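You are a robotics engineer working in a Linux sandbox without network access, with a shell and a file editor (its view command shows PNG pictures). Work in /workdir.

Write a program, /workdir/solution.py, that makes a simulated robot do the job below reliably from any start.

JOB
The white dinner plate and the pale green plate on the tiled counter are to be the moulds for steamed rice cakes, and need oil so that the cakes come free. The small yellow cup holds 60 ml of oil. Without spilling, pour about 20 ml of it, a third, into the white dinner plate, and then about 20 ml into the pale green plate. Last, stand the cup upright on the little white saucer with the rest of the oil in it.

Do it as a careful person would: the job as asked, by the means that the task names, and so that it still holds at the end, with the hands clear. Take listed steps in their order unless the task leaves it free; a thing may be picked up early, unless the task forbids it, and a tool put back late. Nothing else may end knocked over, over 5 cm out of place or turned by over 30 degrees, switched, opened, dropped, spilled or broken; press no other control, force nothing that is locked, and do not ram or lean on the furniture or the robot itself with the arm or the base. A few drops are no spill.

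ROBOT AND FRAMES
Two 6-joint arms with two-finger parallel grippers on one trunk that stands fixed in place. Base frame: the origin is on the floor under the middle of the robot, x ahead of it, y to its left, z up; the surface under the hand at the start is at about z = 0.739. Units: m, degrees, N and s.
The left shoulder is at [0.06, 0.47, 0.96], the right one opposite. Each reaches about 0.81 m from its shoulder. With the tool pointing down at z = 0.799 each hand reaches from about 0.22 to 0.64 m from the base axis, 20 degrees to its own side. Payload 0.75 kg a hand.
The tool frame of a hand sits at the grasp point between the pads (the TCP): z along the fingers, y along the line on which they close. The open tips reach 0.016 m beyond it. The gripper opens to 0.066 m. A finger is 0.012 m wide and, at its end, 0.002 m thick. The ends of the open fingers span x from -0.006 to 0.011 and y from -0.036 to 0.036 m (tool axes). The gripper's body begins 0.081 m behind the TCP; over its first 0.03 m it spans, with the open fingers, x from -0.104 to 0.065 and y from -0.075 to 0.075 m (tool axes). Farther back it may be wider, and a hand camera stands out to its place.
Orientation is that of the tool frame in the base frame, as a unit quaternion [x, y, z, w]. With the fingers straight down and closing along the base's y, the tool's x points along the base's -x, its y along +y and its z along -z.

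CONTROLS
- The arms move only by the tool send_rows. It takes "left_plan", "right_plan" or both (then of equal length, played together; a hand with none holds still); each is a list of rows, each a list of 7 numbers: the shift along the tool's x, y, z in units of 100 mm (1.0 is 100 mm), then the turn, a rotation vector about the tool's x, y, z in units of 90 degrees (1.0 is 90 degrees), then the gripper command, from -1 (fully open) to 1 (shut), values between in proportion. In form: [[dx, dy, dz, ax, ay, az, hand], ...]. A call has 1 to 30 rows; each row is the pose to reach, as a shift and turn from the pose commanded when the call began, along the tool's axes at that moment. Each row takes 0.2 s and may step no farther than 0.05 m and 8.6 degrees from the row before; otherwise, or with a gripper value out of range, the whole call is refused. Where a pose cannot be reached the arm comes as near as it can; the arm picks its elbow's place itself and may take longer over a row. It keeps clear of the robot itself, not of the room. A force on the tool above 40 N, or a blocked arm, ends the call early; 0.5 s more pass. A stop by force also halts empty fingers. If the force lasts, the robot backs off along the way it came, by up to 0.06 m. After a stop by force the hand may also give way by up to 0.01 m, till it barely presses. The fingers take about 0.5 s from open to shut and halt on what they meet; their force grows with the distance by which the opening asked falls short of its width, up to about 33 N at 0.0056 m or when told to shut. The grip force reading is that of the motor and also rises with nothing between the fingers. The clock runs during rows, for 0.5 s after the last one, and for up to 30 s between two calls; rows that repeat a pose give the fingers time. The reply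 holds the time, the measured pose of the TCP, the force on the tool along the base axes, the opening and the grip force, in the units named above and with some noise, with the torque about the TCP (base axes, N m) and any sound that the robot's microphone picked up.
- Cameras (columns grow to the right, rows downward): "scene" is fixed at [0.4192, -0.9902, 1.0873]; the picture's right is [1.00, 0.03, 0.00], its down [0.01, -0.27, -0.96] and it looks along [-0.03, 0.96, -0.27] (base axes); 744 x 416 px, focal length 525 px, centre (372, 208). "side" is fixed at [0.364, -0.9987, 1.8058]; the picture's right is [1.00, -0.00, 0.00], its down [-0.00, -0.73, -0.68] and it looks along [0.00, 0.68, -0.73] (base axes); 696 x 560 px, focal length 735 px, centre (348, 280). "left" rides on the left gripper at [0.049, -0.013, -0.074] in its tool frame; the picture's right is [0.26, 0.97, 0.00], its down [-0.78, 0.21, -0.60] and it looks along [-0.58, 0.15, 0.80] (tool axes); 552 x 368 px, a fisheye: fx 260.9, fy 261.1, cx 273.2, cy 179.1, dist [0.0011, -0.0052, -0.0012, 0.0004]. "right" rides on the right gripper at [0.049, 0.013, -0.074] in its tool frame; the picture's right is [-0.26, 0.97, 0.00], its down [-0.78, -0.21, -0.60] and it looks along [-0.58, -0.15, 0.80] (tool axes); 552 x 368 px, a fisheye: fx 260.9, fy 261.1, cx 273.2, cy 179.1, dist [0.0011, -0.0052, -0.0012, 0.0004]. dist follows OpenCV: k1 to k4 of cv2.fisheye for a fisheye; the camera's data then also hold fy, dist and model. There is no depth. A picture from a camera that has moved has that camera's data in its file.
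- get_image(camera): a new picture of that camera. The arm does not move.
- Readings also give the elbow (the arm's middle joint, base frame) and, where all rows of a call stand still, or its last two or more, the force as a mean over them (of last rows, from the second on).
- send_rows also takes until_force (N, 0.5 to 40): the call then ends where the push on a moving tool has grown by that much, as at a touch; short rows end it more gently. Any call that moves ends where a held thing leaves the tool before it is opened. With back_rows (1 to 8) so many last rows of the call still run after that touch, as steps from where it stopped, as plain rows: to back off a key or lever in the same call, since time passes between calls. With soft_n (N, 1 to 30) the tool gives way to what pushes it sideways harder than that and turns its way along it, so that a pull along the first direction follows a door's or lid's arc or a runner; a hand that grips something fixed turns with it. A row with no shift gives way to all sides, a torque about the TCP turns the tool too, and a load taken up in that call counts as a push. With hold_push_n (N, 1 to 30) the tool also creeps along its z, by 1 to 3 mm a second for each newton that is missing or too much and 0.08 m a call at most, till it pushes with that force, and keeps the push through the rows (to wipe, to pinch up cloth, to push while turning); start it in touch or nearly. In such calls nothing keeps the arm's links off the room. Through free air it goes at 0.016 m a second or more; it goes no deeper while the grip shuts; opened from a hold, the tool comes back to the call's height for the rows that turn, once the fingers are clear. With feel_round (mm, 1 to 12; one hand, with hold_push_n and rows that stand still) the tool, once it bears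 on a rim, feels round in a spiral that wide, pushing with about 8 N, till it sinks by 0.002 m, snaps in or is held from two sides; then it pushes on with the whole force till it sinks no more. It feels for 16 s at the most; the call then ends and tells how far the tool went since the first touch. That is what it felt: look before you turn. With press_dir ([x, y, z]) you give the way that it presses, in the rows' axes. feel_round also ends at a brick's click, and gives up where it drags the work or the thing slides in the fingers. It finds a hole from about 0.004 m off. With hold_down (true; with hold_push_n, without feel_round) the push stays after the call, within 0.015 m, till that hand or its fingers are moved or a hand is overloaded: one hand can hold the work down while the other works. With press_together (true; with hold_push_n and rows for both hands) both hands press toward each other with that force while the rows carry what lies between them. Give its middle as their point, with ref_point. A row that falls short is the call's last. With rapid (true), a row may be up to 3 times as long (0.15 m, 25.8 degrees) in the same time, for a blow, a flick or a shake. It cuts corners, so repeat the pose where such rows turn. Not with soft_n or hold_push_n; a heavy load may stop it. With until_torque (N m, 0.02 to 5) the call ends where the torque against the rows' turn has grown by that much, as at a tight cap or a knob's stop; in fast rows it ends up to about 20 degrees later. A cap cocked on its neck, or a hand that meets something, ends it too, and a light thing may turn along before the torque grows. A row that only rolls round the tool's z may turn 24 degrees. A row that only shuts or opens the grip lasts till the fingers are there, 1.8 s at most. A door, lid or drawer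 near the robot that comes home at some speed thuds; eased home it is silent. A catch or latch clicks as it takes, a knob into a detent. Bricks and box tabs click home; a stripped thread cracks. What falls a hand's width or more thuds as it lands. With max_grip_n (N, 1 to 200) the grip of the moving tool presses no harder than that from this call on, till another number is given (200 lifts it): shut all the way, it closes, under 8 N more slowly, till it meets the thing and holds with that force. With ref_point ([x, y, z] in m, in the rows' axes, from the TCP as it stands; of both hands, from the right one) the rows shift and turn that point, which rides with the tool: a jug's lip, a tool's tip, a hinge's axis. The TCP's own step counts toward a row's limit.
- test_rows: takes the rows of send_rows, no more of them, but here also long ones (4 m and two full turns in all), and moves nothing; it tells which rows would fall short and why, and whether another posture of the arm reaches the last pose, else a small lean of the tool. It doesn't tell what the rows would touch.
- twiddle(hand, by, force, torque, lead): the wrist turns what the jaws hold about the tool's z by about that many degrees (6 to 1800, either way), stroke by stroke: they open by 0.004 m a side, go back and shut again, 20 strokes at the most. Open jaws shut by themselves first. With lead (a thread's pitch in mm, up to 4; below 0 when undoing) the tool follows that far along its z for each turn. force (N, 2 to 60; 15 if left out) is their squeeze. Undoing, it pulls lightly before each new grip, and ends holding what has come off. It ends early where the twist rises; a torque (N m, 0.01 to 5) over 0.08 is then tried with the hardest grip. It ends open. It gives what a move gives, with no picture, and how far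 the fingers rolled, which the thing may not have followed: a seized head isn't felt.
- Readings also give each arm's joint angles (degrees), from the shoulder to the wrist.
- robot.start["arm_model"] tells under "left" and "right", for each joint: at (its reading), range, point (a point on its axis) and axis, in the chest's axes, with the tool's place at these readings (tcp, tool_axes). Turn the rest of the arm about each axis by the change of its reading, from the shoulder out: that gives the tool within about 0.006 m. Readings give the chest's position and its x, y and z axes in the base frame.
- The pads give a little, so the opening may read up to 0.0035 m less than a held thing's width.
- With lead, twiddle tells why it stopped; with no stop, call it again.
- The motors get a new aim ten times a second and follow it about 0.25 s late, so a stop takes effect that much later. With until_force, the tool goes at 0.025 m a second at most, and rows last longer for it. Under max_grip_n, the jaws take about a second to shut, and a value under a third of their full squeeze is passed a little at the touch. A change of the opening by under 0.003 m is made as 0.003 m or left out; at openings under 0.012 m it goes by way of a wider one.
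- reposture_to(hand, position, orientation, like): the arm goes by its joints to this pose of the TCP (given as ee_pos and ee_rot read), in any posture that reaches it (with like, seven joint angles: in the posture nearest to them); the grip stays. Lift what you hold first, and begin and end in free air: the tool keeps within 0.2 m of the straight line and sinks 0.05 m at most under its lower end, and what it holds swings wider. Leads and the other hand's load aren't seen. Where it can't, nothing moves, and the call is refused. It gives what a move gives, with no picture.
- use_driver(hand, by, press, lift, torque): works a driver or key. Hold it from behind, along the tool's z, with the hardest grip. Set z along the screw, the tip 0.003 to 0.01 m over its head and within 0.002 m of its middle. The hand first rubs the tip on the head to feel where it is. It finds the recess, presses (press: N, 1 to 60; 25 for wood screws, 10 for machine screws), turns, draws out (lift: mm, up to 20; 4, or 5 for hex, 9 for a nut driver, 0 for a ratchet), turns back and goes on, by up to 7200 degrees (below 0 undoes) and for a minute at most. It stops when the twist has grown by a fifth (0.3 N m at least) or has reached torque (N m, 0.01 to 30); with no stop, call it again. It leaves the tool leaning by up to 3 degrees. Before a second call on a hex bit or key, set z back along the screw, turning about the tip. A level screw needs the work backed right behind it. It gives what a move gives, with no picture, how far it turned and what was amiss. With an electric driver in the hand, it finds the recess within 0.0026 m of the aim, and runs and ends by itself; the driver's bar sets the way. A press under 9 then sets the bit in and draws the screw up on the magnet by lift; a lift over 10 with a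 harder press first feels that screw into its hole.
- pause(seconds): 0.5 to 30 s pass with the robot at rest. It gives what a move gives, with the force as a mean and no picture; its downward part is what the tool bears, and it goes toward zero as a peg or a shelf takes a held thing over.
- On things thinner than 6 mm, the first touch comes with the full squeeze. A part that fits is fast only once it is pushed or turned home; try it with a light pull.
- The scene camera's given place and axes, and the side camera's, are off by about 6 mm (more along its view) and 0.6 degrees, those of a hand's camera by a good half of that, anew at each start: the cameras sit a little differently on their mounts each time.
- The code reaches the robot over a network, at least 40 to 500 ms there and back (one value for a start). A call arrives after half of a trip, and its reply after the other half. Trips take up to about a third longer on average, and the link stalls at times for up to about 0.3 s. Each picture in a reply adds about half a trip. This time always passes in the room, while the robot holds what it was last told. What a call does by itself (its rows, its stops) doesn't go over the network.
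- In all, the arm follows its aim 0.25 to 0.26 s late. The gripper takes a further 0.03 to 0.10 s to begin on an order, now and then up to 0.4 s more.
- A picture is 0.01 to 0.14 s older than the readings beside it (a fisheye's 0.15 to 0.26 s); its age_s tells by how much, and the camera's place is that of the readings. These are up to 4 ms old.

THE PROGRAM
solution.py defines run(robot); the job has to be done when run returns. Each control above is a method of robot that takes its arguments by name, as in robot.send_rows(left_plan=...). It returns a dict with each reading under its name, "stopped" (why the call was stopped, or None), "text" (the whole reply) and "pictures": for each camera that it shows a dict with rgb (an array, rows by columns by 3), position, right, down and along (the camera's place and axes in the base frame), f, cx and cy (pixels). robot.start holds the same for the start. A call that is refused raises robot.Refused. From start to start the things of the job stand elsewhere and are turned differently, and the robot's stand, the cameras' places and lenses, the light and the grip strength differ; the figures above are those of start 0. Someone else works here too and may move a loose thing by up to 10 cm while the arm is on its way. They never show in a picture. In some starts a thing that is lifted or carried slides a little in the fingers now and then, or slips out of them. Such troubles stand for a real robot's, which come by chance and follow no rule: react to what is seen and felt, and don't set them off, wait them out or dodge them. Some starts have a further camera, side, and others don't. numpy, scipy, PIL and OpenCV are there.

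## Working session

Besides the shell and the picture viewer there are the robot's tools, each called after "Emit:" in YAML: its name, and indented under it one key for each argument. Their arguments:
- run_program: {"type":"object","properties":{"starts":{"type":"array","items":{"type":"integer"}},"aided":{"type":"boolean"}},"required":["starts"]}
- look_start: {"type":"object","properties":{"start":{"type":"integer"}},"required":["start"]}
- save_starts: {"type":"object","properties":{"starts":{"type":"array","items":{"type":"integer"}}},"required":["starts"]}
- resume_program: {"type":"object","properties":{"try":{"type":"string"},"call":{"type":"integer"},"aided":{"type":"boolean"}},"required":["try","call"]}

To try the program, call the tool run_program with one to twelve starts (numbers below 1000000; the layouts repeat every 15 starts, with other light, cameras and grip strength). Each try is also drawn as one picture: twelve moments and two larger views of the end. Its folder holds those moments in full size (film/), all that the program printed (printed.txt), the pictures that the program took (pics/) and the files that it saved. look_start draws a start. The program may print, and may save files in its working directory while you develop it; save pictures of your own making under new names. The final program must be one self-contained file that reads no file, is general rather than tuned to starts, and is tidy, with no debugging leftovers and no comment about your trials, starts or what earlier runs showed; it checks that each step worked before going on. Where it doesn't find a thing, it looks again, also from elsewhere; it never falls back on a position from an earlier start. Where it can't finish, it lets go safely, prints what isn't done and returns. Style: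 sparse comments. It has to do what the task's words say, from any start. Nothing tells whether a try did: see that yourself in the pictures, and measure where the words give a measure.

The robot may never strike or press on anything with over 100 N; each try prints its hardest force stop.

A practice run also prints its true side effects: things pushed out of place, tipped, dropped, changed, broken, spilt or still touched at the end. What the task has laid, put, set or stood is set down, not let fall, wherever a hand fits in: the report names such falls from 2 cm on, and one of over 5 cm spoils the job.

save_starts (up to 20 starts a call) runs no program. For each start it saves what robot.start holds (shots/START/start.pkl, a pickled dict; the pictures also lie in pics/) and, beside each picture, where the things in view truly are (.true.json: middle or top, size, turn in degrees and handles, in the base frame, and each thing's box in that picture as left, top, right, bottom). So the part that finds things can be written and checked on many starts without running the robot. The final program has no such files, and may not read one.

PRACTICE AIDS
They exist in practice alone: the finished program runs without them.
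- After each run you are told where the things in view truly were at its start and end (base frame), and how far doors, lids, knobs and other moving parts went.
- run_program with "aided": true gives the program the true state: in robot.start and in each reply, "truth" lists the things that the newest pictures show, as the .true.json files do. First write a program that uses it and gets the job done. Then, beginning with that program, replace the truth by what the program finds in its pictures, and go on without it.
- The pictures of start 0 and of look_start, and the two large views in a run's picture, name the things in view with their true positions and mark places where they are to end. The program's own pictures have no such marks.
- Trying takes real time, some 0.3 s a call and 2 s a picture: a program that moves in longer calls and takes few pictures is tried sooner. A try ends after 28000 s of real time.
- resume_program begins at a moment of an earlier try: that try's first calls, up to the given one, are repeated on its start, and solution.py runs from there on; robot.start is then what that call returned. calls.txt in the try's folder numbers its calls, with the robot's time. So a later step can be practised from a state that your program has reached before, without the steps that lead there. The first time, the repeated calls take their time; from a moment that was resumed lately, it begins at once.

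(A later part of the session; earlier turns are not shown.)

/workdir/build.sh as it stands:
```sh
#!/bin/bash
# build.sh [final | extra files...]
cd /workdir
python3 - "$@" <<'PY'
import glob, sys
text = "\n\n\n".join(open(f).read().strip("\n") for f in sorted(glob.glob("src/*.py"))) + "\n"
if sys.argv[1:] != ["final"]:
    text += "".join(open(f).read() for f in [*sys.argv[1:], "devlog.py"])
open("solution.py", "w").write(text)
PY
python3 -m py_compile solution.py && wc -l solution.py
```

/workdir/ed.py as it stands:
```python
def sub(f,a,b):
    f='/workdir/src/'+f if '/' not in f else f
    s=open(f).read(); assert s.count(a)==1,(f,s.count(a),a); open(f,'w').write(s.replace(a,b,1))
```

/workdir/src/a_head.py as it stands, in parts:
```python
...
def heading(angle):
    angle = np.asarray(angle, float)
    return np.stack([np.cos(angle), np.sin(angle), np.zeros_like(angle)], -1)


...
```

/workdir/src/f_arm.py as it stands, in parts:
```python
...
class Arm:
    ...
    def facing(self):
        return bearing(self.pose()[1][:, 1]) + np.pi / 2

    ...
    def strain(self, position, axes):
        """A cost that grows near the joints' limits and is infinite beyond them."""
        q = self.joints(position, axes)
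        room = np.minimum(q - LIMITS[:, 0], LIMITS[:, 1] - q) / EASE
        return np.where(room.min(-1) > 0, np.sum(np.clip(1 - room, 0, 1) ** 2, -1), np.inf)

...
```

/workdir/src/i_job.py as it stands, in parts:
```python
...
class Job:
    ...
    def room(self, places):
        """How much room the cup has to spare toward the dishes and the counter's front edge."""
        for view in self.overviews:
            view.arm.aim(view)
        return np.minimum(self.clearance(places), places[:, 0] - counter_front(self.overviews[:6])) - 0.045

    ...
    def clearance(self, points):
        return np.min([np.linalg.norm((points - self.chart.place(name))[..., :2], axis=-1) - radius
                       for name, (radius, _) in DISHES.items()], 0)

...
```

```bash
cd /workdir && cat src/a_head.py src/f_arm.py
```

```text
"""Pour a third of the oil into each of two plates and stand the cup on the saucer."""
import cv2
import numpy as np
from scipy import ndimage
from scipy.signal import fftconvolve
from scipy.spatial.transform import Rotation

DEG = np.pi / 180
UP = np.array([0.0, 0.0, 1.0])
COUNTER = 0.739
FULL_ML = 60.0
PORTION_ML = 20.0

# Rim radius and rim height of the dishes.
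DISHES = {"dinner plate": (0.096, 0.0205), "green plate": (0.080, 0.0225), "saucer": (0.045, 0.0215)}
PLATES = ("dinner plate", "green plate")
DISH_FLOOR = 0.008

# The cup's frame sits in the middle of its rim, z up. Profiles are (radius, z).
CUP_HEIGHT = 0.055
RIM = np.array([[25.5, -1.5], [23.4, 0.0], [21.4, -1.25]]) / 1000
FOOT = np.array([[24.0, 4.0], [23.0, 1.2], [20.5, 0.0]]) / 1000
TAPER = 0.03
INNER_DEPTH = 0.050
LIP_BEAD = 0.0017
HANDLE = np.array([[30, -11], [36, -11], [42, -11], [48, -12], [53, -15], [57, -20], [58.5, -26],
                   [57, -32], [53, -37], [48, -40], [42, -41], [36, -41], [30, -41]]) / 1000

# Points of the hand, in the tool frame.
PINCH = np.array([0.004, 0.0, 0.010])
FINGERTIP = np.array([0.0087, 0.0336, 0.016])
HOUSING = np.array([-0.104, 0.0, -0.081])

GRASP_DEPTH = 0.032
CARRY = 0.034


def heading(angle):
    angle = np.asarray(angle, float)
    return np.stack([np.cos(angle), np.sin(angle), np.zeros_like(angle)], -1)


def bearing(vector):
    return np.arctan2(vector[1], vector[0])


def wrap(angle):
    return (angle + np.pi) % (2 * np.pi) - np.pi


def unit(vectors):
    return vectors / np.maximum(np.linalg.norm(vectors, axis=-1, keepdims=True), 1e-12)


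def turn(rotvec):
    return cv2.Rodrigues(np.asarray(rotvec, float))[0]


def rotvec_of(matrix):
    return Rotation.from_matrix(matrix).as_rotvec()


def swing(start, end):
    """The least rotation that takes one unit vector to another."""
    axis = np.cross(start, end)
    return turn(unit(axis) * np.arctan2(np.linalg.norm(axis), start @ end))


def angle_between(a, b):
    return np.arctan2(np.linalg.norm(np.cross(a, b)), a @ b)


def twist(start, end, axis):
    return np.arctan2(np.sum(np.cross(start, end) * axis, -1), np.sum(start * end, -1))


def flat(vector):
    return np.array([vector[0], vector[1], 0.0])



LIMITS = np.array([[-170, 170], [12, 160], [22, 155], [-165, 165], [14, 120], [-165, 165]]) * DEG
EASE = np.array([10, 10, 25, 30, 16, 30]) * DEG
ROW_TIME = 0.2
# How far each joint trails its command when it moves backward and forward.
LAG = np.array([[-0.15, -0.5, -0.4, -0.3, -0.4, -0.2], [0.15, 1.25, 0.4, 0.3, 0.2, 0.2]]) * DEG


class Unfinished(Exception):
    """The job cannot be carried on."""


class Upset(Exception):
    """A step went wrong and has to be begun again."""


def hold_at(lean):
    """The cup's pose in the tool frame for a grasp that leans toward the camera's side."""
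    axis = np.array([-np.sin(lean), 0.0, -np.cos(lean)])
    return PINCH + (GRASP_DEPTH - 0.007 * abs(axis[0])) * axis, axis


def stance(hold, place, facing, tilt=0.0):
    """Tool poses with the held cup's rim at place, the tool's x along facing, and the cup tipped away from it."""
    middle, axis = hold
    side = unit(np.cross(axis, [1.0, 0.0, 0.0]))
    tilt = np.asarray(tilt)[..., None]
    top, level = np.broadcast_arrays(UP * np.cos(tilt) - heading(facing) * np.sin(tilt), heading(facing + np.pi / 2))
    axes = np.stack([np.cross(level, top), level, top], -1) @ np.array([np.cross(side, axis), side, axis])
    return place - axes @ middle, axes


def backed_off(pose, height):
    """A pose drawn back along the fingers till it is so much higher."""
    position, axes = pose
    return position + axes[:, 2] * height / min(axes[2, 2], -0.7), axes


def ramp(seconds, ease):
    """Shares of a way for each row, with a gentle start and end."""
    total = seconds + ease if seconds > ease else 2 * np.sqrt(seconds * ease)
    count = max(int(np.ceil(total / ROW_TIME)), 2)
    time = (np.arange(count) + 0.5) * ROW_TIME
    speed = np.minimum(np.minimum(time, time[::-1]), ease)
    return np.cumsum(speed) / speed.sum()


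class Arm:
    """One arm with its camera. Its poses are corrected by errors: six joint offsets, the camera's shift and turn."""

    def __init__(self, robot, side, errors):
        self.robot, self.side, self.errors = robot, side, errors
        self.linkage = Linkage(robot.start["arm_model"][side], np.array(robot.start["chest position"]))
        self.snug_width = np.inf
        self.read(robot.start)
        self.command = self.q.copy()
        self.grip = -1.0
        self.hold = self.offset = None
        self.parked = False
        self.learnt_lag = np.zeros((2, 6))
        view = View(robot.start["pictures"][side])
        position, axes = self.linkage.pose(self.q)
        self.gain = view.gain
        self.mount = axes.T @ (view.position - position), axes.T @ view.axes

    def read(self, reply):
        axes = Rotation.from_quat(reply[self.side + "_ee_rot"]).as_matrix()
        self.q = self.linkage.joints(np.array(reply[self.side + "_ee_pos"]), axes)
        self.width = reply[self.side + "_grip_width"]
        self.snug_width = min(self.snug_width, self.width)

    def pose(self):
        return self.linkage.pose(self.q + self.errors[:6])

    def facing(self):
        return bearing(self.pose()[1][:, 1]) + np.pi / 2

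    def joints(self, position, axes):
        return self.linkage.joints(position, axes) - self.errors[:6]

    def look(self, picture=None):
        view = View(picture or self.robot.get_image(camera=self.side)["pictures"][self.side], self.gain)
        axes = view.axes @ self.mount[1].T
        view.arm, view.q = self, self.linkage.joints(view.position - axes @ self.mount[0], axes)
        self.aim(view)
        return view

    def aim(self, view):
        """Set a view's camera by the errors as now known."""
        view.tool = position, axes = self.linkage.pose(view.q + self.errors[:6])
        view.position = position + axes @ (self.mount[0] + self.errors[6:9])
        view.axes = axes @ turn(self.errors[9:12]) @ self.mount[1]
        if self.hold is not None:
            view.held = position + axes @ self.hold[0], axes @ self.hold[1]

    def strain(self, position, axes):
        """A cost that grows near the joints' limits and is infinite beyond them."""
        q = self.joints(position, axes)
        room = np.minimum(q - LIMITS[:, 0], LIMITS[:, 1] - q) / EASE
        return np.where(room.min(-1) > 0, np.sum(np.clip(1 - room, 0, 1) ** 2, -1), np.inf)

    def effort(self, hold, place, facing):
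        """The strain of standing the cup at a place and lifting it there."""
        return np.maximum(*(self.strain(*stance(hold, place + rise * UP, facing)) for rise in (0, CARRY)))

    def inward(self, place):
        return bearing(place - self.linkage.shoulder) + np.pi

    def within_reach(self, position, axes):
        wrist = position - self.linkage.hand * axes[:, 2] - self.linkage.shoulder
        most = np.sqrt((self.linkage.upper + self.linkage.fore - 0.004) ** 2 - wrist[2] ** 2)
        return position - unit(flat(wrist)) * max(np.linalg.norm(wrist[:2]) - most, 0), axes

    def send(self, path, **options):
        """Play joint commands as rows."""
        position, axes = self.linkage.pose(self.command)
        rows = []
        for q in path:
            goal = self.linkage.pose(q)
            rows.append([*(axes.T @ (goal[0] - position) * 10), *(rotvec_of(axes.T @ goal[1]) * 2 / np.pi), self.grip])
        reply = self.robot.send_rows(**{self.side + "_plan": np.array(rows).tolist()}, **options)
        self.read(reply)
        self.command = path[-1]
        trouble = reply["stopped"] or next((key for key in reply if "out of reach" in key), None)
        if trouble:
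            self.command = self.q.copy()
        self.check_hold()
        if trouble:
            raise Upset(f"the {self.side} arm was stopped ({trouble})")

    def check_hold(self):
        if self.hold is not None and self.width < 0.043:
            self.hold = None
            raise Upset("the cup slipped out of the fingers")

    def feels_slide(self):
        """The cup is wider toward its rim, so the fingers part when it slides down."""
        return self.width > self.snug_width + 0.0007

    def wait(self, seconds):
        self.read(self.robot.pause(seconds=seconds))
        self.check_hold()

    def lag(self, q):
        """The shoulder trails more when it lifts a long reach or the cup."""
        reach = self.linkage.upper * np.cos(q[1]) + self.linkage.fore * np.cos(q[1] - q[2])
        lag = LAG + self.learnt_lag
        lag[1, 1] += (3.3 * (reach - 0.5) + 1.5 * reach * (self.hold is not None)) * DEG
        return lag

    def relax(self):
        """Stop pressing on what the hand has met."""
        self.send(np.linspace(self.command, self.q + LAG.mean(0), 3)[1:])

    def follow(self, poses, learn=True):
        """Go through poses, leading each joint by its lag."""
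        path = np.array([self.joints(*self.within_reach(*pose)) for pose in poses])
        lead, last, commands = self.command - self.q, self.q, [self.command]
        run = np.zeros(6)
        for q in path:
            step = np.where(np.abs(q - last) > 0.3 * DEG / len(path), q - last, 0)
            run = np.where(run * step < 0, step, run + step)
            wanted = np.select([run < 0, run > 0], self.lag(q), lead)
            lead, last = lead + np.clip(wanted - lead, -1.0 * DEG, 1.0 * DEG), q
            commands += self.steps(commands[-1], q + lead)
        for first in range(1, len(commands), 30):
            self.send(commands[first:first + 30])
        if learn:
            change = np.clip(self.command - self.q - self.lag(self.q), -0.6 * DEG, 0.6 * DEG)
            self.learnt_lag += 0.5 * change * np.array([run < -0.4 * DEG, run > 0.4 * DEG])

    def steps(self, start, end):
        """Joint commands from start to end, none of them too far for one row."""
        (here, axes), (there, goal) = self.linkage.pose(start), self.linkage.pose(end)
        size = max(np.linalg.norm(there - here) / 0.048, np.linalg.norm(rotvec_of(axes.T @ goal)) / (8.4 * DEG),
                   np.abs(end - start).max() / (14 * DEG))
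        return list(np.linspace(start, end, int(size) + 2)[1:])

    def route(self, start, end, pivot):
        """A way between two poses on which the pivot goes straight and the wrist does not wind up."""
        points = [position + axes @ pivot for position, axes in (start, end)]
        facings = [self.inward(position) + wrap(bearing(axes[:, 1]) + np.pi / 2 - self.inward(position))
                   for position, axes in (start, end)]
        first, last = (turn(-facing * UP) @ pose[1] for facing, pose in zip(facings, (start, end)))
        tip = rotvec_of(first.T @ last)

        def pose(share):
            axes = turn(np.interp(share, (0, 1), facings) * UP) @ first @ turn(share * tip)
            return points[0] + share * (points[1] - points[0]) - axes @ pivot, axes

        return pose, np.hypot(facings[1] - facings[0], np.linalg.norm(tip))

    def move(self, goal, speed=None, spin=38 * DEG, learn=True):
        self.parked = False
        loaded = self.hold is not None
        speed = speed or (0.11 if loaded else 0.2)
        ease = 0.8 if loaded else 0.5
        start = self.pose()
        pose, angle = self.route(start, goal, self.hold[0] if loaded else np.zeros(3))
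        seconds = max(np.linalg.norm(goal[0] - start[0]) / speed, angle / spin)
        legs = int(seconds / (28 * ROW_TIME - ease)) + 1
        for leg in range(legs):
            self.follow([pose((leg + share) / legs) for share in ramp(seconds / legs, ease)], learn)

    def settle(self, goal, tolerance, speed=None):
        """Move, and make up for what the joints' friction has left."""
        self.move(goal, speed)
        for _ in range(3):
            if np.linalg.norm(self.pose()[0] - self.within_reach(*goal)[0]) < tolerance:
                break
            self.move(goal, 0.05)

    def set_grip(self, grip, **options):
        self.grip = grip
        self.send([self.command] * 3, **options)
```

```bash
cd /workdir && sed -n 1,290p src/i_job.py
```

```text
FACINGS = np.arange(-180, 180, 10) * DEG
LEANS = np.array([-25, -18, -12, -6, 0, 4, 8, 12, 16, 20, 24, 28, 32, 36, 40, 45]) * DEG
OFFSETS = np.array([-55, -50, -45, -35, -20, 0, 20, 35, 45, 50, 55, 130, 140, 155, 180, 205, 220, 230]) * DEG
# Places of the right hand from which to look: position, bearing of the view, lean. The first is its rest.
LOOKOUTS = [((0.38, -0.37, 1.04), 80, -10), ((0.34, -0.22, 1.00), 55, -10), ((0.33, -0.12, 1.00), 0, 0),
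            ((0.44, -0.05, 1.00), 85, -10), ((0.32, -0.22, 0.98), -15, 5)]


def lean_of(hold):
    return np.arctan2(-hold[1][0], -hold[1][2])


def is_shallow(hold):
    return (hold[0] - PINCH) @ hold[1] < 0.6 * GRASP_DEPTH


def slipped(hold, angle, slide):
    """A hold after the cup has slid out and pivoted between the pads."""
    pivot = turn((0, angle, 0))
    return PINCH + pivot @ (hold[0] - slide * hold[1] - PINCH), pivot @ hold[1]


def use_cost(lean, offsets, goal):
    """How ill a hold suits its use; offsets are those of the handle from the tool's x."""
    if goal not in PLATES:
        return 0.5 * (lean / (30 * DEG)) ** 2
    barred = (np.abs(wrap(offsets)) > 137 * DEG) | (not -14 * DEG < lean < 16 * DEG)
    return np.where(barred, np.inf, 0.3 * ((lean - 3 * DEG) / (10 * DEG)) ** 2)


def grasp_cost(lean, offsets, goal):
    """A pinch close beside the handle is best: the cup is then balanced on it and stays upright if it slides."""
    behind = np.cos(offsets) < 0
    askew = np.abs(wrap(offsets + np.pi * behind))
    widest = np.where(behind, 51, 56) * DEG - 0.6 * np.maximum(np.where(behind, -lean, lean), 0)
    imbalance = np.minimum((5.5 - askew / (10 * DEG)) ** 2, 5) * (0.1 if goal == "saucer" else 1)
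    return np.where(askew < widest, imbalance, np.inf) + use_cost(lean, offsets, goal)


class Job:
    """The steps of the job, and what is known of the things and the oil."""

    def __init__(self, robot):
        self.robot = robot
        self.chart = Chart()
        self.arms = [Arm(robot, side, self.chart.errors(side)) for side in ("right", "left")]
        self.unchecked_mounts = set(self.arms)
        self.overviews = []
        self.handle = None
        self.oil = self.share = self.last_tip = None
        self.poured = dict.fromkeys(PLATES, 0.0)
        self.tilt_error = dict.fromkeys(self.arms, 1.5 * DEG)

    def holder(self):
        return next((arm for arm in self.arms if arm.hold is not None), None)

    def look(self, arm, picture=None):
        view = arm.look(picture)
        self.chart.drift(arm.side)
        if arm in self.unchecked_mounts and arm.grip < 0 and self.chart.enter_fingertips(view):
            self.unchecked_mounts.remove(arm)
        return view

    def sight_dish(self, view, name):
        """Find a dish, near its last place if it has one; gives the middle of its rim."""
        known, place = name in self.chart.known, self.chart.place(name)
        regions = [(place, (0.025, 0.025), 2), (place, (0.14, 0.14), 2)] if known else [((0.5, 0), (0.22, 0.44), 4)]
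        guesses = [middle for region in regions for middle in dish_candidates(view, name, *region)] + [place] * known
        fits = [fit_dish(view, name, middle) for middle in guesses]
        for dish in sorted(fits, key=lambda dish: -dish["seen"] * dish["fits"] ** 4):
            if is_dish(dish, known and np.linalg.norm(dish["middle"] - place) < 0.035):
                middle = self.chart.enter_point(view, name, dish["middle"], dish["cover"])
                if middle is not None:
                    return middle
        return None

    def sight_cup(self, view):
        """Find the cup where it stands, and its handle; gives the middle of its rim."""
        guesses = yellow_places(view)[:2]
        if "cup" in self.chart.known and np.linalg.norm(self.chart.place("cup") - view.position) < 0.25:
            guesses.insert(0, self.chart.place("cup"))
        for guess in guesses:
            cup = track_cup(view, [(guess, UP)], 0.024)
            if not is_cup(cup) or angle_between(cup["axis"], UP) > 15 * DEG:
                continue
            votes, outward = handle_votes(view, cup)
            ray, axis = cup["middle"] - view.position, cup["axis"] @ view.axes
            middle, distance = ray @ view.axes, np.linalg.norm(ray)
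            if self.chart.enter_point(view, "cup", cup["middle"], cup["cover"]) is None:
                continue
            if distance < 0.25 and self.chart.heights["cup"] < COUNTER + CUP_HEIGHT + 0.001:
                self.chart.enter_up(view, view.axes @ axis, 2 * DEG)
            if self.handle is not None:
                votes = votes + np.maximum(outward @ heading(self.handle), 0) ** 30
            if votes.max() > 2 or distance < 0.25:
                self.handle = bearing(outward[votes.argmax()])
            return view.position + view.axes @ middle
        return None

    def glimpse_cup(self, view):
        """Place the cup by its colour alone; tells whether it shows."""
        places = yellow_places(view)
        if places and ("cup" not in self.chart.known or np.linalg.norm(places[0] - self.chart.place("cup")) > 0.04):
            self.chart.put("cup", places[0])
        return bool(places)

    def overview(self, arm, names, picture=None):
        """Take a picture and give those of the things that it shows."""
        view = self.look(arm, picture)
        self.overviews.append(view)
        found = {name for name in DISHES if name in names and self.sight_dish(view, name) is not None}
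        if "cup" in names and (self.sight_cup(view) is not None or self.glimpse_cup(view)):
            found.add("cup")
        return found

    def go_to_lookout(self, arm, number):
        position, towards, lean = LOOKOUTS[number]
        mirror = 1 if arm.side == "right" else -1
        place = np.array(position) * (1, mirror, 1)
        if number or not arm.parked:
            arm.move(stance(hold_at(lean * DEG), place, mirror * towards * DEG + np.pi))
        arm.parked = number == 0

    def park(self, arm):
        if arm.hold is None:
            self.go_to_lookout(arm, 0)

    def make_room(self, arm):
        self.park(self.arms[arm is self.arms[0]])

    def search(self, names):
        """Look from one place after another, with the free hands, till these things are seen."""
        missing = set(names)
        free = [arm for arm in self.arms if arm.hold is None]
        if self.holder():
            self.stand_aside(self.holder())
        for number in range(len(LOOKOUTS)):
            for arm in free:
                self.make_room(arm)
                self.go_to_lookout(arm, number)
                missing -= self.overview(arm, missing)
                if not missing:
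                    return
            self.chart.known -= missing
        raise Unfinished(f"the {' and the '.join(sorted(missing))} could not be found")

    def stand_aside(self, arm):
        """Carry the cup to the arm's own side of the counter."""
        place = arm.linkage.shoulder * (1, 0.85, 0) + (0.35, 0, COUNTER + CUP_HEIGHT + 1.2 * CARRY)
        strain = arm.strain(*stance(arm.hold, place, FACINGS)) - 0.1 * np.cos(FACINGS - arm.facing())
        self.carry(arm, stance(arm.hold, place, FACINGS[strain.argmin()]))

    def survey(self):
        for arm in self.arms:
            self.overview(arm, THINGS, self.robot.start["pictures"].get(arm.side))
        for arm in self.arms:
            self.park(arm)
        for arm in self.arms:
            self.overview(arm, THINGS)
        if len(self.chart.known) < len(THINGS):
            self.search(set(THINGS) - self.chart.known)

    def room(self, places):
        """How much room the cup has to spare toward the dishes and the counter's front edge."""
        for view in self.overviews:
            view.arm.aim(view)
        return np.minimum(self.clearance(places), places[:, 0] - counter_front(self.overviews[:6])) - 0.045

    def spots(self):
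        """Places on the bare counter where the cup may stand, and how near each is to trouble."""
        x, y = np.meshgrid(np.arange(0.3, 0.505, 0.015), np.arange(-0.18, 0.185, 0.015))
        places = np.column_stack([x.ravel(), y.ravel(), np.full(x.size, COUNTER + CUP_HEIGHT)])
        room = self.room(places)
        return places[room > 0], 2 * np.clip(1 - room[room > 0] / 0.035, 0, 1) ** 2

    def clearance(self, points):
        return np.min([np.linalg.norm((points - self.chart.place(name))[..., :2], axis=-1) - radius
                       for name, (radius, _) in DISHES.items()], 0)

    def seat(self):
        """Where the rim of the cup will be on the saucer."""
        return flat(self.chart.place("saucer")) + (COUNTER + DISH_FLOOR + CUP_HEIGHT) * UP

    def goal_costs(self, arm, hold, goal):
        """For each facing, the cost of using this hold at a dish."""
        if goal == "saucer":
            return arm.effort(hold, self.seat(), FACINGS)
        plate = self.chart.place(goal)
        strain = np.max([arm.strain(*pouring(hold, plate, FACINGS, tilt * DEG)) for tilt in range(0, 70, 8)], 0)
        # The hand comes down low beside the plate; the front and middle of the counter have room for it.
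        hand = plate - 0.15 * heading(FACINGS)
        return strain + np.sum(np.clip((np.abs(hand[:, :2]) - (0.41, abs(plate[1]))) / (0.06, 0.12), 0, None) ** 2, 1)

    def grasp_costs(self, arm, places, handles, goal, onward):
        """Costs by lean, place and offset of taking the cup there; onward(hold) is the cost of what follows."""
        costs = np.full((len(LEANS), len(places), len(OFFSETS)), np.inf)
        for row, lean in zip(costs, LEANS):
            cost = grasp_cost(lean, OFFSETS, goal)
            if np.isfinite(cost.min()):
                cost = cost + onward(hold_at(lean))
            if np.isfinite(cost.min()):
                row[:] = cost + arm.effort(hold_at(lean), places[:, None], handles[:, None] - OFFSETS)
        return costs

    def direct_costs(self, arm, places, handles, goal):
        return self.grasp_costs(arm, places, handles, goal, lambda hold: self.goal_costs(arm, hold, goal).min())

    def gap(self, places):
        """How far places are from the farther shoulder."""
        return np.max([np.linalg.norm((places - arm.linkage.shoulder)[:, :2], axis=1) for arm in self.arms], 0)

    def plan_grasp(self, goal):
        """The arm, hold and facing for the cup: one that serves the goal, or else one to bring it nearer."""
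        place = self.chart.place("cup")[None]
        handle = np.array([np.pi if self.handle is None else self.handle])
        spots, risk = self.spots()
        between = spots[np.argsort(self.gap(spots) + 0.02 * risk)[:12], None]
        costs = np.array([[self.direct_costs(arm, place, handle, goal),
                           2.5 + self.grasp_costs(arm, place, handle, None,
                                                  lambda hold: arm.effort(hold, between, FACINGS).min(initial=np.inf))]
                          for arm in self.arms])
        if not np.isfinite(costs.min()):
            raise Unfinished("the cup is out of reach")
        number, _, lean, _, offset = np.unravel_index(costs.argmin(), costs.shape)
        return self.arms[number], hold_at(LEANS[lean]), handle[0] - OFFSETS[offset]

    def plan_spot(self, arm, goal):
        """Where and how to set the cup down so that a hand can take it again for the goal."""
        spots, risk = self.spots()
        handles = FACINGS + arm.offset
        crowded = self.clearance(spots[:, None] + 0.058 * heading(handles)) < 0.02
        costs = np.where(crowded, np.inf, arm.effort(arm.hold, spots[:, None], FACINGS) + risk[:, None])
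        costs += 0.05 * (1 - np.cos(FACINGS - arm.facing()))
        spot, facing = np.nonzero(np.isfinite(costs))
        if len(spot) == 0:
            raise Unfinished("there is no room on the counter for the cup")
        onward = 10 + 50 * self.gap(spots[spot])
        for taker in self.arms if goal else ():
            onward = np.minimum(onward, self.direct_costs(taker, spots[spot], handles[facing], goal).min((0, 2)))
        best = np.argmin(costs[spot, facing] + onward)
        return spots[spot[best]], FACINGS[facing[best]]

    def hold_serves(self, arm, goal):
        return np.isfinite(self.goal_costs(arm, arm.hold, goal).min() + use_cost(lean_of(arm.hold), arm.offset, goal))

    def take(self, goal):
        """Get the cup into a hand that can bring it to this dish, by way of the counter where need be."""
        for _ in range(10):
            if not any(np.isfinite(self.goal_costs(arm, hold_at(lean), goal).min() + use_cost(lean, 0.0, goal))
                       for arm in self.arms for lean in LEANS):
                raise Unfinished(f"the {goal} is out of reach")
            arm = self.holder()
            if arm is None:
                self.pick_up(goal)
            elif self.hold_serves(arm, goal):
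                return arm
            else:
                self.put_aside(arm, goal)
        raise Unfinished(f"no hand could take the cup for the {goal}")

    def pick_up(self, goal):
        for _ in range(6):
            arm, hold, facing = self.plan_grasp(goal)
            place = planned = self.chart.place("cup")
            offset = None if self.handle is None else self.handle - facing
            self.make_room(arm)
            for height in (0.10, 0.05):
                arm.move(backed_off(stance(hold, place + 0.3 * (height - 0.05) * heading(facing), facing), height))
                view = self.look(arm)
                place = self.sight_cup(view)
                if (place is None or offset is None or np.linalg.norm(place - planned) > 0.03
                        or abs(wrap(self.handle - facing - offset)) > 11 * DEG):
                    break
                facing = self.handle - offset
                if not np.isfinite(arm.effort(hold, place, facing)):
                    break
            else:
                return self.close_on(arm, hold, place, facing)
            if height < 0.10:
                arm.move(backed_off(arm.pose(), 0.05))
            if place is None:
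                self.glimpse_cup(view)
                if np.linalg.norm(self.chart.place("cup") - planned) < 0.04:
                    self.search(["cup"])
        raise Unfinished("the cup is not to be seen standing upright")

    def close_on(self, arm, hold, place, facing):
        for tolerance in (0.003, 0.004, 0.006):
```

```bash
cd /workdir && sed -n 290,560p src/i_job.py
```

```text
        for tolerance in (0.003, 0.004, 0.006):
            arm.settle(stance(hold, place, facing), 0.0025, 0.06)
            position, axes = arm.pose()
            seen = self.cup_in_hand(self.look(arm), ((place - position) @ axes, UP @ axes))
            if seen is None or np.linalg.norm(seen[0] - hold[0]) > 0.015:
                raise Upset("the cup is not between the fingers")
            place = position + axes @ seen[0]
            if np.abs(seen[0] - hold[0]).max() < tolerance:
                break
        else:
            raise Upset("the fingers could not be set round the cup")
        arm.set_grip(1, max_grip_n=3)
        arm.set_grip(1, max_grip_n=30)
        if not 0.044 < arm.width < 0.054:
            raise Upset("the fingers missed the cup")
        position, axes = arm.pose()
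        arm.hold, arm.offset = ((place - position) @ axes * (1, 0, 1), UP @ axes), wrap(self.handle - facing)
        self.chart.heights["cup"], arm.snug_width = COUNTER + CUP_HEIGHT, arm.width
        arm.settle(stance(arm.hold, place + CARRY * UP, facing), 0.007, 0.07)
        self.watch(arm)

    def cup_in_hand(self, view, hold):
        """The cup's pose in the tool frame, sought near a guess and then wherever it may have slipped."""
        position, axes = view.tool
        for angles, slides in (((0, -6, 6), (0,)), (range(-24, 25, 8), (0, 0.012, 0.024))):
            holds = [slipped(hold, angle * DEG, slide) for slide in slides for angle in angles]
            cup = track_cup(view, [(position + axes @ middle, axes @ axis) for middle, axis in holds], 0.012)
            if is_cup(cup):
                return (cup["middle"] - position) @ axes, cup["axis"] @ axes
        return None

    def watch(self, arm):
        """See how the cup now sits in the fingers; right it if it leans, and stand it down if it has slid far."""
        view = self.look(arm)
        arm.hold = self.cup_in_hand(view, arm.hold) or slipped(arm.hold, 0, 0.02 * arm.feels_slide())
        arm.snug_width = arm.width
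        arm.aim(view)
        if angle_between(view.held[1], UP) > (35 if is_shallow(arm.hold) else 6) * DEG:
            arm.move(stance(arm.hold, view.held[0], arm.facing()))
        if is_shallow(arm.hold):
            for name in DISHES:
                self.sight_dish(view, name)
            self.rest(arm)
            raise Upset("the cup slid down in the fingers")
        return view

    def carry(self, arm, goal):
        """Carry the cup to a pose in short stages, so that it drags nothing far if it slides down."""
        position, axes = arm.pose()
        lack = COUNTER + CUP_HEIGHT + CARRY - (position + axes @ arm.hold[0])[2]
        start = position + lack * UP, axes
        pose, angle = arm.route(start if lack > 0.005 else (position, axes), goal, arm.hold[0])
        stages = int(max(np.linalg.norm(goal[0] - position) / 0.04, angle / (45 * DEG))) + 1
        for stage in range(0 if lack > 0.005 else 1, stages + 1):
            arm.move(pose(stage / stages))
            if arm.feels_slide():
                self.watch(arm)
                raise Upset("the cup slid in the fingers")

    def put_aside(self, arm, goal):
        self.make_room(arm)
        self.overview(self.arms[arm is self.arms[0]], DISHES)
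        for _ in range(3):
            place, facing = self.plan_spot(arm, goal)
            self.carry(arm, stance(arm.hold, place + CARRY * UP, facing))
            view = self.watch(arm)
            for name in DISHES:
                self.sight_dish(view, name)
            if self.clearance(place) > 0.036:
                return self.set_down(arm, place, facing)
        raise Upset("the dishes leave no room for the cup")

    def set_down(self, arm, place, facing):
        self.lower(arm, *stance(arm.hold, place, facing))
        self.leave(arm, place[2])

    def rest(self, arm):
        """Stand a cup that hangs by its rim on the nearest level place, without turning the hand."""
        position, axes = arm.pose()
        middle = position + axes @ arm.hold[0]
        shifts = (np.arange(0, 0.1, 0.005)[:, None, None] * heading(FACINGS)).reshape(-1, 3)
        feet = middle - CUP_HEIGHT * axes @ arm.hold[1] + shifts
        in_dish = np.any([np.linalg.norm((feet - self.chart.place(name))[:, :2], axis=1) < 0.55 * radius - 0.02
                          for name, (radius, _) in DISHES.items()], 0)
        costs = np.linalg.norm(shifts, axis=1) + 0.003 * np.minimum(arm.strain(position + shifts, axes), 10)
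        best = np.argmin(costs + ~(in_dish | (self.room(feet) > -0.005)))
        height = COUNTER + DISH_FLOOR * in_dish[best] + CUP_HEIGHT
        if shifts[best].any():
            for shift in (0, shifts[best]):
                arm.move((position + shift + 0.006 * UP, axes), 0.05)
        self.lower(arm, position + shifts[best] + (height - middle[2]) * UP, axes)
        # A leaning cup would rock if let go, so the eased fingers slide down it and guide its rim over its foot.
        arm.set_grip(1, max_grip_n=2)
        arm.hold = self.cup_in_hand(self.look(arm), arm.hold) or arm.hold
        position, axes = arm.pose()
        lean = flat(axes @ arm.hold[1])
        arm.move((position - CUP_HEIGHT * lean - min(np.linalg.norm(lean), 0.3) * 0.05 * UP, axes), 0.015, learn=False)
        self.leave(arm, height)

    def lower(self, arm, position, axes):
        """Lower the cup toward a pose till it sinks no more."""
        heights = []
        for rise in np.arange(np.clip(arm.pose()[0][2] - position[2], 0, 0.014), -0.03, -0.004):
            arm.move((position + rise * UP, axes), 0.015 if heights else 0.04, learn=False)
            heights.append(arm.pose()[0][2])
            if len(heights) > 2 and heights[-3] - heights[-1] < 0.003 and heights[-1] - position[2] - rise > 0.004:
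                return arm.relax()
        raise Upset("the cup met nothing to stand on")

    def leave(self, arm, height):
        position, axes = arm.pose()
        self.chart.put("cup", position + axes @ arm.hold[0])
        self.chart.heights["cup"], self.handle = height, arm.facing() + arm.offset
        self.let_go(arm)

    def let_go(self, arm):
        """Ease the grip, open and draw back. Shut fingers may be in the cup's mouth, so they open fully only then."""
        arm.hold = None
        if arm.grip > 0:
            arm.set_grip(1, max_grip_n=2)
        arm.set_grip(-1 if arm.width > 0.043 else 0.7 - arm.width / 0.033)
        if arm.pose()[0][2] < COUNTER + 0.12:
            arm.move(backed_off(arm.pose(), 0.085), 0.1)
        if arm.grip > -1:
            arm.set_grip(-1)

    def gauge(self, arm):
        """The oil in the held cup, in millilitres, or None."""
        readings = []
        for _ in range(4):
            view = self.watch(arm)
            depth = oil_depth(view, view.held)
            if depth is not None and oil_under(depth) < (self.oil or np.inf) + 3:
                readings.append(oil_under(depth))
            if len(readings) > 1 and abs(readings[-1] - readings[-2]) < 1.5:
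                return np.mean(readings[-2:])
        return np.median(readings) if readings else None

    def take_stock(self, arm):
        """Gauge the oil; what has gone in the last tip is in that plate, and shows how true the tilt was."""
        left = self.gauge(arm)
        if self.last_tip:
            tipper, hold, plate, aim = self.last_tip
            left = left or aim
            if arm is tipper and angle_between(hold[1], arm.hold[1]) < 1.5 * DEG:
                self.tilt_error[arm] += np.clip(tilt_leaving(aim) - tilt_leaving(left), -3 * DEG, 3 * DEG)
            self.poured[plate] += self.oil - left
        self.oil, self.last_tip = left or self.oil or FULL_ML, None
        self.share = self.share or (PORTION_ML + self.oil / 3) / 2

    def come_over(self, dish):
        """Bring the cup over a dish that is seen to be there; gives the arm, its facing and the dish's middle."""
        stayed = False
        for _ in range(6):
            arm = self.take(dish)
            self.make_room(arm)
            best = np.argmin(self.goal_costs(arm, arm.hold, dish) + 0.05 * (1 - np.cos(FACINGS - arm.facing())))
            facing, planned = FACINGS[best], self.chart.place(dish)
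            self.carry(arm, pouring(arm.hold, planned, facing, 0.0) if dish in PLATES
                       else stance(arm.hold, self.seat() + (CARRY - 0.005) * UP, facing))
            middle = self.sight_dish(self.watch(arm), dish)
            if np.isinf(self.goal_costs(arm, arm.hold, dish)[best]):
                continue
            if middle is None and stayed:
                return arm, facing, planned
            if middle is None:
                self.search([dish])
                stayed = np.linalg.norm(self.chart.place(dish) - planned) < 0.015
            elif np.linalg.norm(flat(middle - planned)) < 0.02:
                return arm, facing, middle
        raise Unfinished(f"the cup could not be brought over the {dish}")

    def tip(self, arm, plate, facing, tilt):
        """Tip the cup over a plate, let the oil run, and set it upright again."""
        arm.move(pouring(arm.hold, plate, facing, 0.0))
        onset = min(tilt_leaving(self.oil), tilt) - 3 * DEG
        times = np.cumsum([0, onset / (20 * DEG), (tilt - onset) / (10 * DEG)])
        tilts = np.interp(ramp(times[-1], 0.5) * times[-1], times, (0, onset, tilt))
        arm.follow([pouring(arm.hold, plate, facing, angle) for angle in tilts])
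        arm.wait(3.0)
        arm.follow([pouring(arm.hold, plate, facing, tilt * (1 - share)) for share in ramp(tilt / (28 * DEG), 0.5)])
        # The film on the cup's wall has to run back before the oil is gauged.
        arm.wait(8.0)

    def pour(self, plate):
        for _ in range(6):
            self.take_stock(self.take(plate))
            owed = self.share - self.poured[plate]
            if owed < 1.6:
                return
            aim = self.oil - owed + 0.3
            if aim < 5:
                raise Unfinished("too little oil is left in the cup")
            arm, facing, _ = self.come_over(plate)
            self.last_tip = arm, arm.hold, plate, aim
            self.tip(arm, self.chart.place(plate), facing, tilt_leaving(aim) + self.tilt_error[arm])
        raise Unfinished(f"too little oil ran into the {plate}")

    def stand_on_saucer(self):
        arm, facing, middle = self.come_over("saucer")
        # The handle reaches over the saucer's rim, so the cup stands a little off the middle.
        self.set_down(arm, flat(middle) + self.seat()[2] * UP - 0.008 * heading(facing + arm.offset), facing)
        for _ in range(3):
            view = self.look(arm)
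            place = self.sight_cup(view)
            self.sight_dish(view, "saucer")
            if place is not None and np.linalg.norm(flat(place - self.chart.place("saucer"))) < 0.028:
                return
            arm.move(backed_off(arm.pose(), 0.02))
        raise Upset("the cup does not stand on the saucer")

    def regain(self):
        """After a mishap, bring the hands to where a step can begin."""
        for arm in self.arms:
            position, axes = arm.pose()
            if arm.hold is not None:
                place = position + axes @ arm.hold[0]
                arm.move(stance(arm.hold, flat(place) + max(place[2], COUNTER + CUP_HEIGHT + CARRY) * UP, arm.facing()))
                self.watch(arm)
            elif not arm.parked:
                if arm.grip > 0:
                    self.chart.put("cup", position)
                    self.handle = None
                self.let_go(arm)

    def persist(self, step, *arguments):
        for attempt in range(8):
            try:
                if attempt:
                    self.regain()
                return step(*arguments)
            except Upset as upset:
                trouble = upset
        raise Unfinished(str(trouble))

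    def withdraw(self):
        """Leave the cup standing and take both hands away."""
        if self.holder():
            self.regain()
            self.put_aside(self.holder(), None)
        for arm in self.arms:
            self.park(arm)


def run(robot):
    job = Job(robot)
    steps = [("finding the things", job.survey), ("oil in the dinner plate", job.pour, "dinner plate"),
             ("oil in the green plate", job.pour, "green plate"), ("the cup on the saucer", job.stand_on_saucer)]
    try:
        while steps:
            job.persist(*steps[0][1:])
            steps.pop(0)
    except (Unfinished, robot.Refused) as trouble:
        print(f"Not done: {', '.join(step[0] for step in steps)}. Reason: {trouble}.")
    try:
        job.persist(job.withdraw)
    except (Unfinished, robot.Refused) as trouble:
        print(f"The hands could not be taken clear: {trouble}.")
```

```bash
cd /workdir && ./build.sh && python3 t63.py 20 024_start7:2 024_start12:2 2>&1 | cut -c1-170 | head -70; cat devlog.py
```

```text
1488 solution.py
== 024_start7 EMULATE green plate call 141
  141 ([417, 201, 818], 49.3, '') ([423, 216, 791], 72, 6)
  142 pic ([423, 216, 791], 72, 6) in hand ('[4.7 -0.2 -4.2]', '[0.8 -0.6]') guess [4.7 -0.2  REST
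  143 ([417, 200, 826], 49.3, '') ([423, 215, 800], 72, 6)
  144 ([398, 166, 824], 49.3, '') ([404, 181, 797], 72, 6)
  145 ([395, 165, 806], 49.3, '') ([401, 180, 780], 73, 6)
  146 ([395, 165, 802], 49.3, '') ([400, 179, 775], 72, 6)
  147 ([396, 164, 798], 49.3, '') ([402, 180, 772], 72, 6)
  148 ([398, 165, 795], 49.3, '') ([404, 180, 769], 72, 5)
  149 ([398, 165, 793], 49.3, '') ([404, 179, 767], 72, 5)
  150 ([398, 164, 792], 49.3, '') ([404, 179, 767], 73, 3)
  151 ([398, 164, 792], 49.3, '') ([404, 179, 767], 73, 3)
  152 ([397, 163, 792], 50.0, 2) ([409, 180, 775], 74, 19)
  153 pic ([409, 180, 775], 74, 19) in hand ('[-0.6 0 -5.9]', '[-23.7 1.4]') guess [4.7 -0.2 -
  154 ([414, 166, 780], 49.6, '') ([423, 182, 774], 72, 15)
  155 ([415, 166, 780], 49.6, 2) ([424, 182, 774], 72, 15)
  156 ([416, 167, 779], 65.6, '') ([429, 179, 774], 70, 12)
  157 ([423, 172, 860], 65.6, '') ([431, 178, 773], 70, 12)
  158 ([423, 172, 861], 65.6, '') ([431, 178, 773], 70, 12) PLAN grasp dinner plate left lean 0 facing 130 handle 75
  159 ([408, 175, 872], 65.6, '') ([431, 178, 773], 70, 12)
  160 pic ([431, 178, 773], 70, 12)
== 024_start12 EMULATE counter call 242
  242 ([382, -75, 802], 49.9, '') ([385, -83, 769], -57, 14)
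  243 pic ([385, -83, 769], -57, 14) in hand ('[4.5 0.3 0.2]', '[0.3 1]') guess [4.5 0.3 0.4] [ REST
  244 ([382, -75, 802], 49.9, '') ([385, -83, 769], -57, 14)
  245 ([382, -74, 800], 49.9, '') ([385, -83, 767], -57, 14)
  246 ([383, -74, 800], 49.9, '') ([386, -82, 767], -57, 14)
  247 ([383, -74, 800], 49.9, '') ([386, -82, 767], -57, 14)
  248 ([384, -74, 800], 50.3, 2) ([387, -83, 767], -57, 14)
  249 pic ([387, -83, 767], -57, 14) in hand ('[4.5 0.3 0.1]', '[1 0.9]') guess [4.5 0.3 0.2] [
  250 ([373, -71, 798], 50.3, '') ([380, -80, 767], -57, 6)
  251 ([373, -71, 798], 50.3, 2) ([380, -79, 767], -57, 6)
  252 ([373, -71, 798], 66.0, '') ([376, -79, 767], -58, 0)
  253 ([391, -74, 882], 66.0, '') ([376, -79, 767], -58, 0)
  254 ([392, -74, 883], 66.0, '') ([376, -79, 767], -58, 0) PLAN grasp dinner plate right lean 0 facing -4 handle -59
  255 ([387, -75, 870], 66.0, '') ([376, -79, 767], -58, 0)
  256 pic ([376, -79, 767], -58, 0)
  257 ([366, -72, 825], 66.0, '') ([376, -79, 767], -58, 0)
  258 pic ([376, -79, 767], -58, 0) CLOSE ON [374 -64 794]
  259 ([363, -71, 772], 66.0, '') ([376, -79, 767], -58, 0)
  260 pic ([376, -79, 767], -58, 0) in hand ('[7.6 1.2 -22.1]', '[-0.4 0.1]') guess [5.4 0.7 -
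  261 ([366, -72, 770], 66.0, '') ([376, -79, 767], -58, 0)


# ---- development logging ----
import pickle, time as _time, traceback as _tb, sys as _sys
_LOG, _OUT, _S = [], [], {"truth": {}, "n": 0, "calls": 0, "t": 0, "pic": {}}
_TN = {'dinner plate': 'dinner plate', 'green plate': 'cake plate', 'saucer': 'dipping saucer', 'cup': 'small cup'}
def _r(a, k=1000, d=1): return str(np.round(np.asarray(a, float) * k, d).tolist()).replace(',', '')
def _say(*a): _OUT.append(f"{_S['calls']:3d} {_S['t']:6.1f} " + ' '.join(str(x) for x in a))
def _true(name):
    t = _S["truth"].get(_TN[name])
    if t is None: return None
    return np.array(t['centre']) + .0275 * UP - .019 * heading(t['yaw'] * DEG) if name == 'cup' else np.array([*t['centre'][:2], COUNTER + DISHES[name][1]])
class _Robot:
    def __init__(s, r):
        s.r = r; s.start = r.start; s.Refused = r.Refused; s.note(r.start)
    def note(s, r):
        for t in r.get('truth', []): _S["truth"][t['name']] = t
        _S['t'] = r.get('t', _S['t'])
    def __getattr__(s, name):
        def call(**kw):
            t = _time.time(); r = getattr(s.r, name)(**kw); _S['calls'] += 1; s.note(r)
            if name == 'get_image': _S['n'] += 1
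            _LOG.append(dict(kind='call', name=name, call=_S['calls'], kw=kw, real=_time.time() - t,
                             reply={k: v for k, v in r.items() if k not in ('pictures', 'text')}))
            odd = {k: v for k, v in r.items() if v is not None and not k.startswith(('left_', 'right_', 'chest', 'truth', 'text', 'pictures', 'taken', 'left joints', 'right joints')) and k != 't'}
            if odd: _say('!!', name, str(odd)[:400])
            return r
        return call
def _wrap(cls, name, after=None, before=None):
    f = getattr(cls, name) if cls else globals()[name]
    def g(*a, **k):
        if before: before(*a, **k)
        try: r = f(*a, **k)
        except (Upset, Unfinished) as e:
            if not getattr(e, 'told', 0): e.told = 1; _say('EXC', name, repr(e))
            raise
        if after: after(r, *a, **k)
        return r
    setattr(cls, name, g) if cls else globals().__setitem__(name, g)
def _follow(r, arm, poses, learn=True):
    p, R = arm.pose(); g = arm.within_reach(*poses[-1])
    _say(f'  move {arm.side} n={len(poses)} to', _r(g[0], d=0), 'err', _r(p - g[0]), _r(rotvec_of(R @ g[1].T), 1 / DEG), 'q', _r(arm.q, 1 / DEG, 0), 'lead', _r(arm.command - arm.q, 1 / DEG), 'w', arm.width)
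    _LOG.append(dict(kind='move', call=_S['calls'], side=arm.side, path=np.array([arm.joints(*arm.within_reach(*x)) for x in poses]), q=arm.q.copy(), command=arm.command.copy(), loaded=arm.hold is not None, learn=learn))
_wrap(Arm, 'follow', _follow)
def _look(view, arm, picture=None):
    view.n = 0 if picture else _S['n']
    t = _S['truth'].get('small cup')
    _say(f'pic {view.n} {arm.side}', _sys._getframe(3).f_code.co_name, t and (t['centre'], t['yaw'], t.get('tilt')))
    _LOG.append(dict(kind='look', n=view.n, call=_S['calls'], side=arm.side, q=view.q, errors=arm.errors.copy(), mount=arm.mount, gain=arm.gain, hold=arm.hold, truth=dict(_S['truth']),
                     places={n: _S['job'].chart.place(n) for n in _S['job'].chart.known} if 'job' in _S else {}))
_wrap(Arm, 'look', _look)
def _point(r, chart, view, name, point, doubt):
    doubt = np.sqrt(np.trace(doubt)) * 1e3
    t = _true(name)
    _say(f'    {name} seen', _r(point, d=0), 'REJECTED' if r is None else _r(r, d=0), '' if t is None else f'raw err {_r(point - t, d=0)} err {_r((point if r is None else r) - t, d=0)} map {_r((chart.place(name) - t)[:2], d=0)}', f'sd {doubt:.1f}', 'dq', _r(view.arm.errors[:6], 1 / DEG))
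def _before_point(chart, view, name, point, doubt):
    _LOG.append(dict(kind='point', n=view.n, side=view.arm.side, q=view.q, name=name, local=(point - view.position) @ view.axes, doubt=doubt, true=_true(name), loaded=view.arm.hold is not None))
_wrap(Chart, 'enter_point', _point, _before_point)
_wrap(Chart, 'enter_up', lambda r, chart, view, up, doubt: _say('    up', _r(up[:2], 1 / DEG), r, 'dq', _r(view.arm.errors[:6], 1 / DEG)),
      lambda chart, view, up, doubt: _LOG.append(dict(kind='up', n=view.n, side=view.arm.side, q=view.q, local=up @ view.axes, loaded=view.arm.hold is not None)))
_wrap(Chart, 'enter_fingertips', lambda r, chart, view: _say('    tips', r, _r(view.arm.errors[6:9])))
_wrap(Chart, 'put', lambda r, chart, name, place: _say('    put', name, _r(place, d=0)))
_wrap(Job, 'cup_in_hand', lambda r, job, view, hold: _say('    in hand', r and (_r(r[0]), _r(r[1][:2], 1 / DEG)), 'guess', _r(hold[0]), _r(hold[1][:2], 1 / DEG)))
_wrap(None, 'oil_depth', lambda r, view, cup: _say('    level', r and f"{oil_under(r):.1f}"))
_wrap(Job, 'sight_cup', lambda r, job, view: _say('    cup', r is not None, 'handle', job.handle is not None and round(wrap(job.handle) / DEG)))
_wrap(Job, 'plan_grasp', lambda r, job, goal: _say('PLAN grasp', goal, r[0].side, 'lean', round(lean_of(r[1]) / DEG), 'facing', round(wrap(r[2]) / DEG), 'handle', job.handle is not None and round(wrap(job.handle) / DEG)))
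_wrap(Job, 'plan_spot', lambda r, job, arm, goal: _say('PLAN spot', goal, _r(r[0], d=0), round(r[1] / DEG), 'front', _r(counter_front(job.overviews[:6]), d=0)))
_wrap(Job, 'tip', None, lambda job, arm, plate, facing, tilt: _say('TIP', arm.side, f'facing {facing / DEG:.0f} tilt {tilt / DEG:.1f} oil {job.oil:.1f} err {job.tilt_error[arm] / DEG:.1f}'))
_wrap(Job, 'pour', lambda r, job, plate: _say('POURED', job.poured, job.oil))
_wrap(Job, 'take_stock', lambda r, job, arm: _say('STOCK', f'oil {job.oil:.1f}', {k: round(float(v), 1) for k, v in job.poured.items()}))
_wrap(Job, 'search', None, lambda job, names: _say('SEARCH', names))
_wrap(Job, 'set_down', None, lambda job, arm, place, facing: _say('SET DOWN', _r(place, d=0)))
_wrap(Job, 'rest', None, lambda job, arm: _say('REST'))
_wrap(Job, 'close_on', None, lambda job, arm, hold, place, facing: _say('CLOSE ON', _r(place, d=0)))
_wrap(Job, 'come_over'); _wrap(Job, 'persist'); _wrap(Job, 'take')
_wrap(Job, '__init__', lambda r, job, robot: _S.__setitem__('job', job))
_run = run
def run(robot):
    t = _time.time()
    try: _run(_Robot(robot))
    except Exception: _say(_tb.format_exc()); print(_tb.format_exc()[-600:])
    finally:
        _say('END', f'real {_time.time() - t:.0f}')
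        job = _S['job']
        print('poured', {k: round(float(v), 1) for k, v in job.poured.items()}, 'left', job.oil and round(float(job.oil), 1), f"t {_S['t']} real {_time.time() - t:.0f}", [l[11:90] for l in _OUT if 'EXC' in l or 'SEARCH' in l or '!!' in l][:5])
        open('trace.txt', 'w').write('\n'.join(_OUT) + '\n'); pickle.dump(_LOG, open('log.pkl', 'wb'))
```

```bash
cd /workdir && cat ed.py && python3 - <<'E'
from ed import sub
sub('src/i_job.py', """        costs = np.linalg.norm(shifts, axis=1) + 0.003 * np.minimum(arm.strain(position + shifts, axes), 10)
        best = np.argmin(costs + ~(in_dish | (self.room(feet) > -0.005)))
""", """        handles = feet + 0.05 * heading(arm.facing() + arm.offset)
        on_counter = (self.room(feet) > -0.005) & (self.clearance(handles) > 0.008)
        costs = np.linalg.norm(shifts, axis=1) + 0.003 * np.minimum(arm.strain(position + shifts, axes), 10)
        best = np.argmin(costs + ~(in_dish | on_counter))
""")
E
./build.sh && awk 'length>120' src/*.py | wc -l; timeout 550 python3 fake.py 2>&1 | tail -16 | cut -c1-150
```

```text
def sub(f,a,b):
    f='/workdir/src/'+f if '/' not in f else f
    s=open(f).read(); assert s.count(a)==1,(f,s.count(a),a); open(f,'w').write(s.replace(a,b,1))
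1490 solution.py
0
0 grasp(r l0 o-55 c0.0) pour(r f-80 c0.0) set(0.375,0.000 c0.0) grasp(l l0 o-55 c0.0) pour(l f10 c0.0) set(0.390,0.030 c0.0) grasp(r l24 o130 c0.0) se
1 grasp(r l0 o-55 c0.0) pour(r f-70 c0.0) set(0.375,0.000 c0.0) grasp(l l0 o-55 c0.0) pour(l f20 c0.0) set(0.390,0.060 c0.0) grasp(l l24 o130 c0.0) se
2 grasp(r l-12 o55 c1.6) pour(r f0 c0.0) set(0.375,0.030 c0.0) grasp(l l0 o-55 c0.0) pour(l f90 c0.0) set(0.390,0.045 c0.0) grasp(l l40 o-130 c0.0) se
3 grasp(r l8 o130 c0.0) pour(r f-70 c0.0) set(0.375,0.015 c0.0) grasp(l l0 o-55 c0.0) pour(l f70 c0.0) set(0.390,0.030 c0.0) grasp(r l24 o130 c0.0) se
4 grasp(l l0 o-55 c0.0) set(0.375,0.000 c0.0) grasp(r l0 o55 c0.0) pour(r f-10 c0.0) set(0.375,0.000 c0.0) grasp(l l0 o55 c0.0) pour(l f20 c0.0) set(0
5 grasp(r l12 o-130 c0.2) pour(r f-80 c0.0) set(0.390,0.030 c0.0) grasp(l l0 o-55 c0.0) pour(l f90 c0.0) set(0.390,0.030 c0.0) grasp(l l16 o-130 c0.0)
6 grasp(l l16 o45 c0.2) set(0.420,-0.030 c0.0) grasp(r l0 o55 c0.1) pour(r f-20 c0.0) set(0.420,-0.030 c0.1) grasp(l l12 o-130 c0.3) pour(l f90 c0.0) 
7 grasp(r l0 o-55 c0.0) pour(r f-20 c0.0) set(0.375,0.000 c0.0) grasp(l l0 o55 c0.0) pour(l f20 c0.0) set(0.390,0.030 c0.0) grasp(r l32 o-130 c0.0) se
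8 grasp(r l0 o-55 c0.0) pour(r f-80 c0.0) set(0.375,-0.030 c0.0) grasp(l l8 o130 c0.1) pour(l f70 c0.0) set(0.375,-0.030 c0.1) grasp(r l36 o130 c0.0) 
9 grasp(r l-12 o-55 c0.8) pour(r f0 c0.0) set(0.390,0.015 c0.0) grasp(l l0 o55 c0.0) pour(l f30 c0.0) set(0.390,0.030 c0.0) grasp(l l20 o-130 c0.0) se
10 grasp(r l12 o130 c0.3) pour(r f-90 c0.0) set(0.390,0.030 c0.0) grasp(l l0 o-55 c0.0) pour(l f70 c0.0) set(0.390,0.075 c0.0) grasp(l l24 o130 c0.0) 
11 grasp(r l8 o50 c0.8) pour(r f-80 c0.0) set(0.375,0.015 c0.0) grasp(l l0 o-55 c0.0) pour(l f10 c0.0) set(0.390,0.030 c0.0) grasp(r l20 o130 c0.0) se
12 grasp(r l12 o-45 c0.9) pour(r f-80 c0.0) set(0.390,0.015 c0.0) grasp(l l0 o-55 c0.0) pour(l f10 c0.0) set(0.390,0.030 c0.0) grasp(r l32 o130 c0.0) 
13 grasp(r l8 o130 c0.1) pour(r f-60 c0.0) set(0.375,0.015 c0.0) grasp(l l0 o-55 c0.0) pour(l f70 c0.0) set(0.390,0.030 c0.0) grasp(l l28 o-130 c0.0) 
14 grasp(l l0 o55 c0.0) set(0.375,0.000 c0.0) grasp(r l0 o-55 c0.0) pour(r f-20 c0.0) set(0.375,0.000 c0.0) grasp(l l0 o55 c0.0) pour(l f20 c0.0) set(
```

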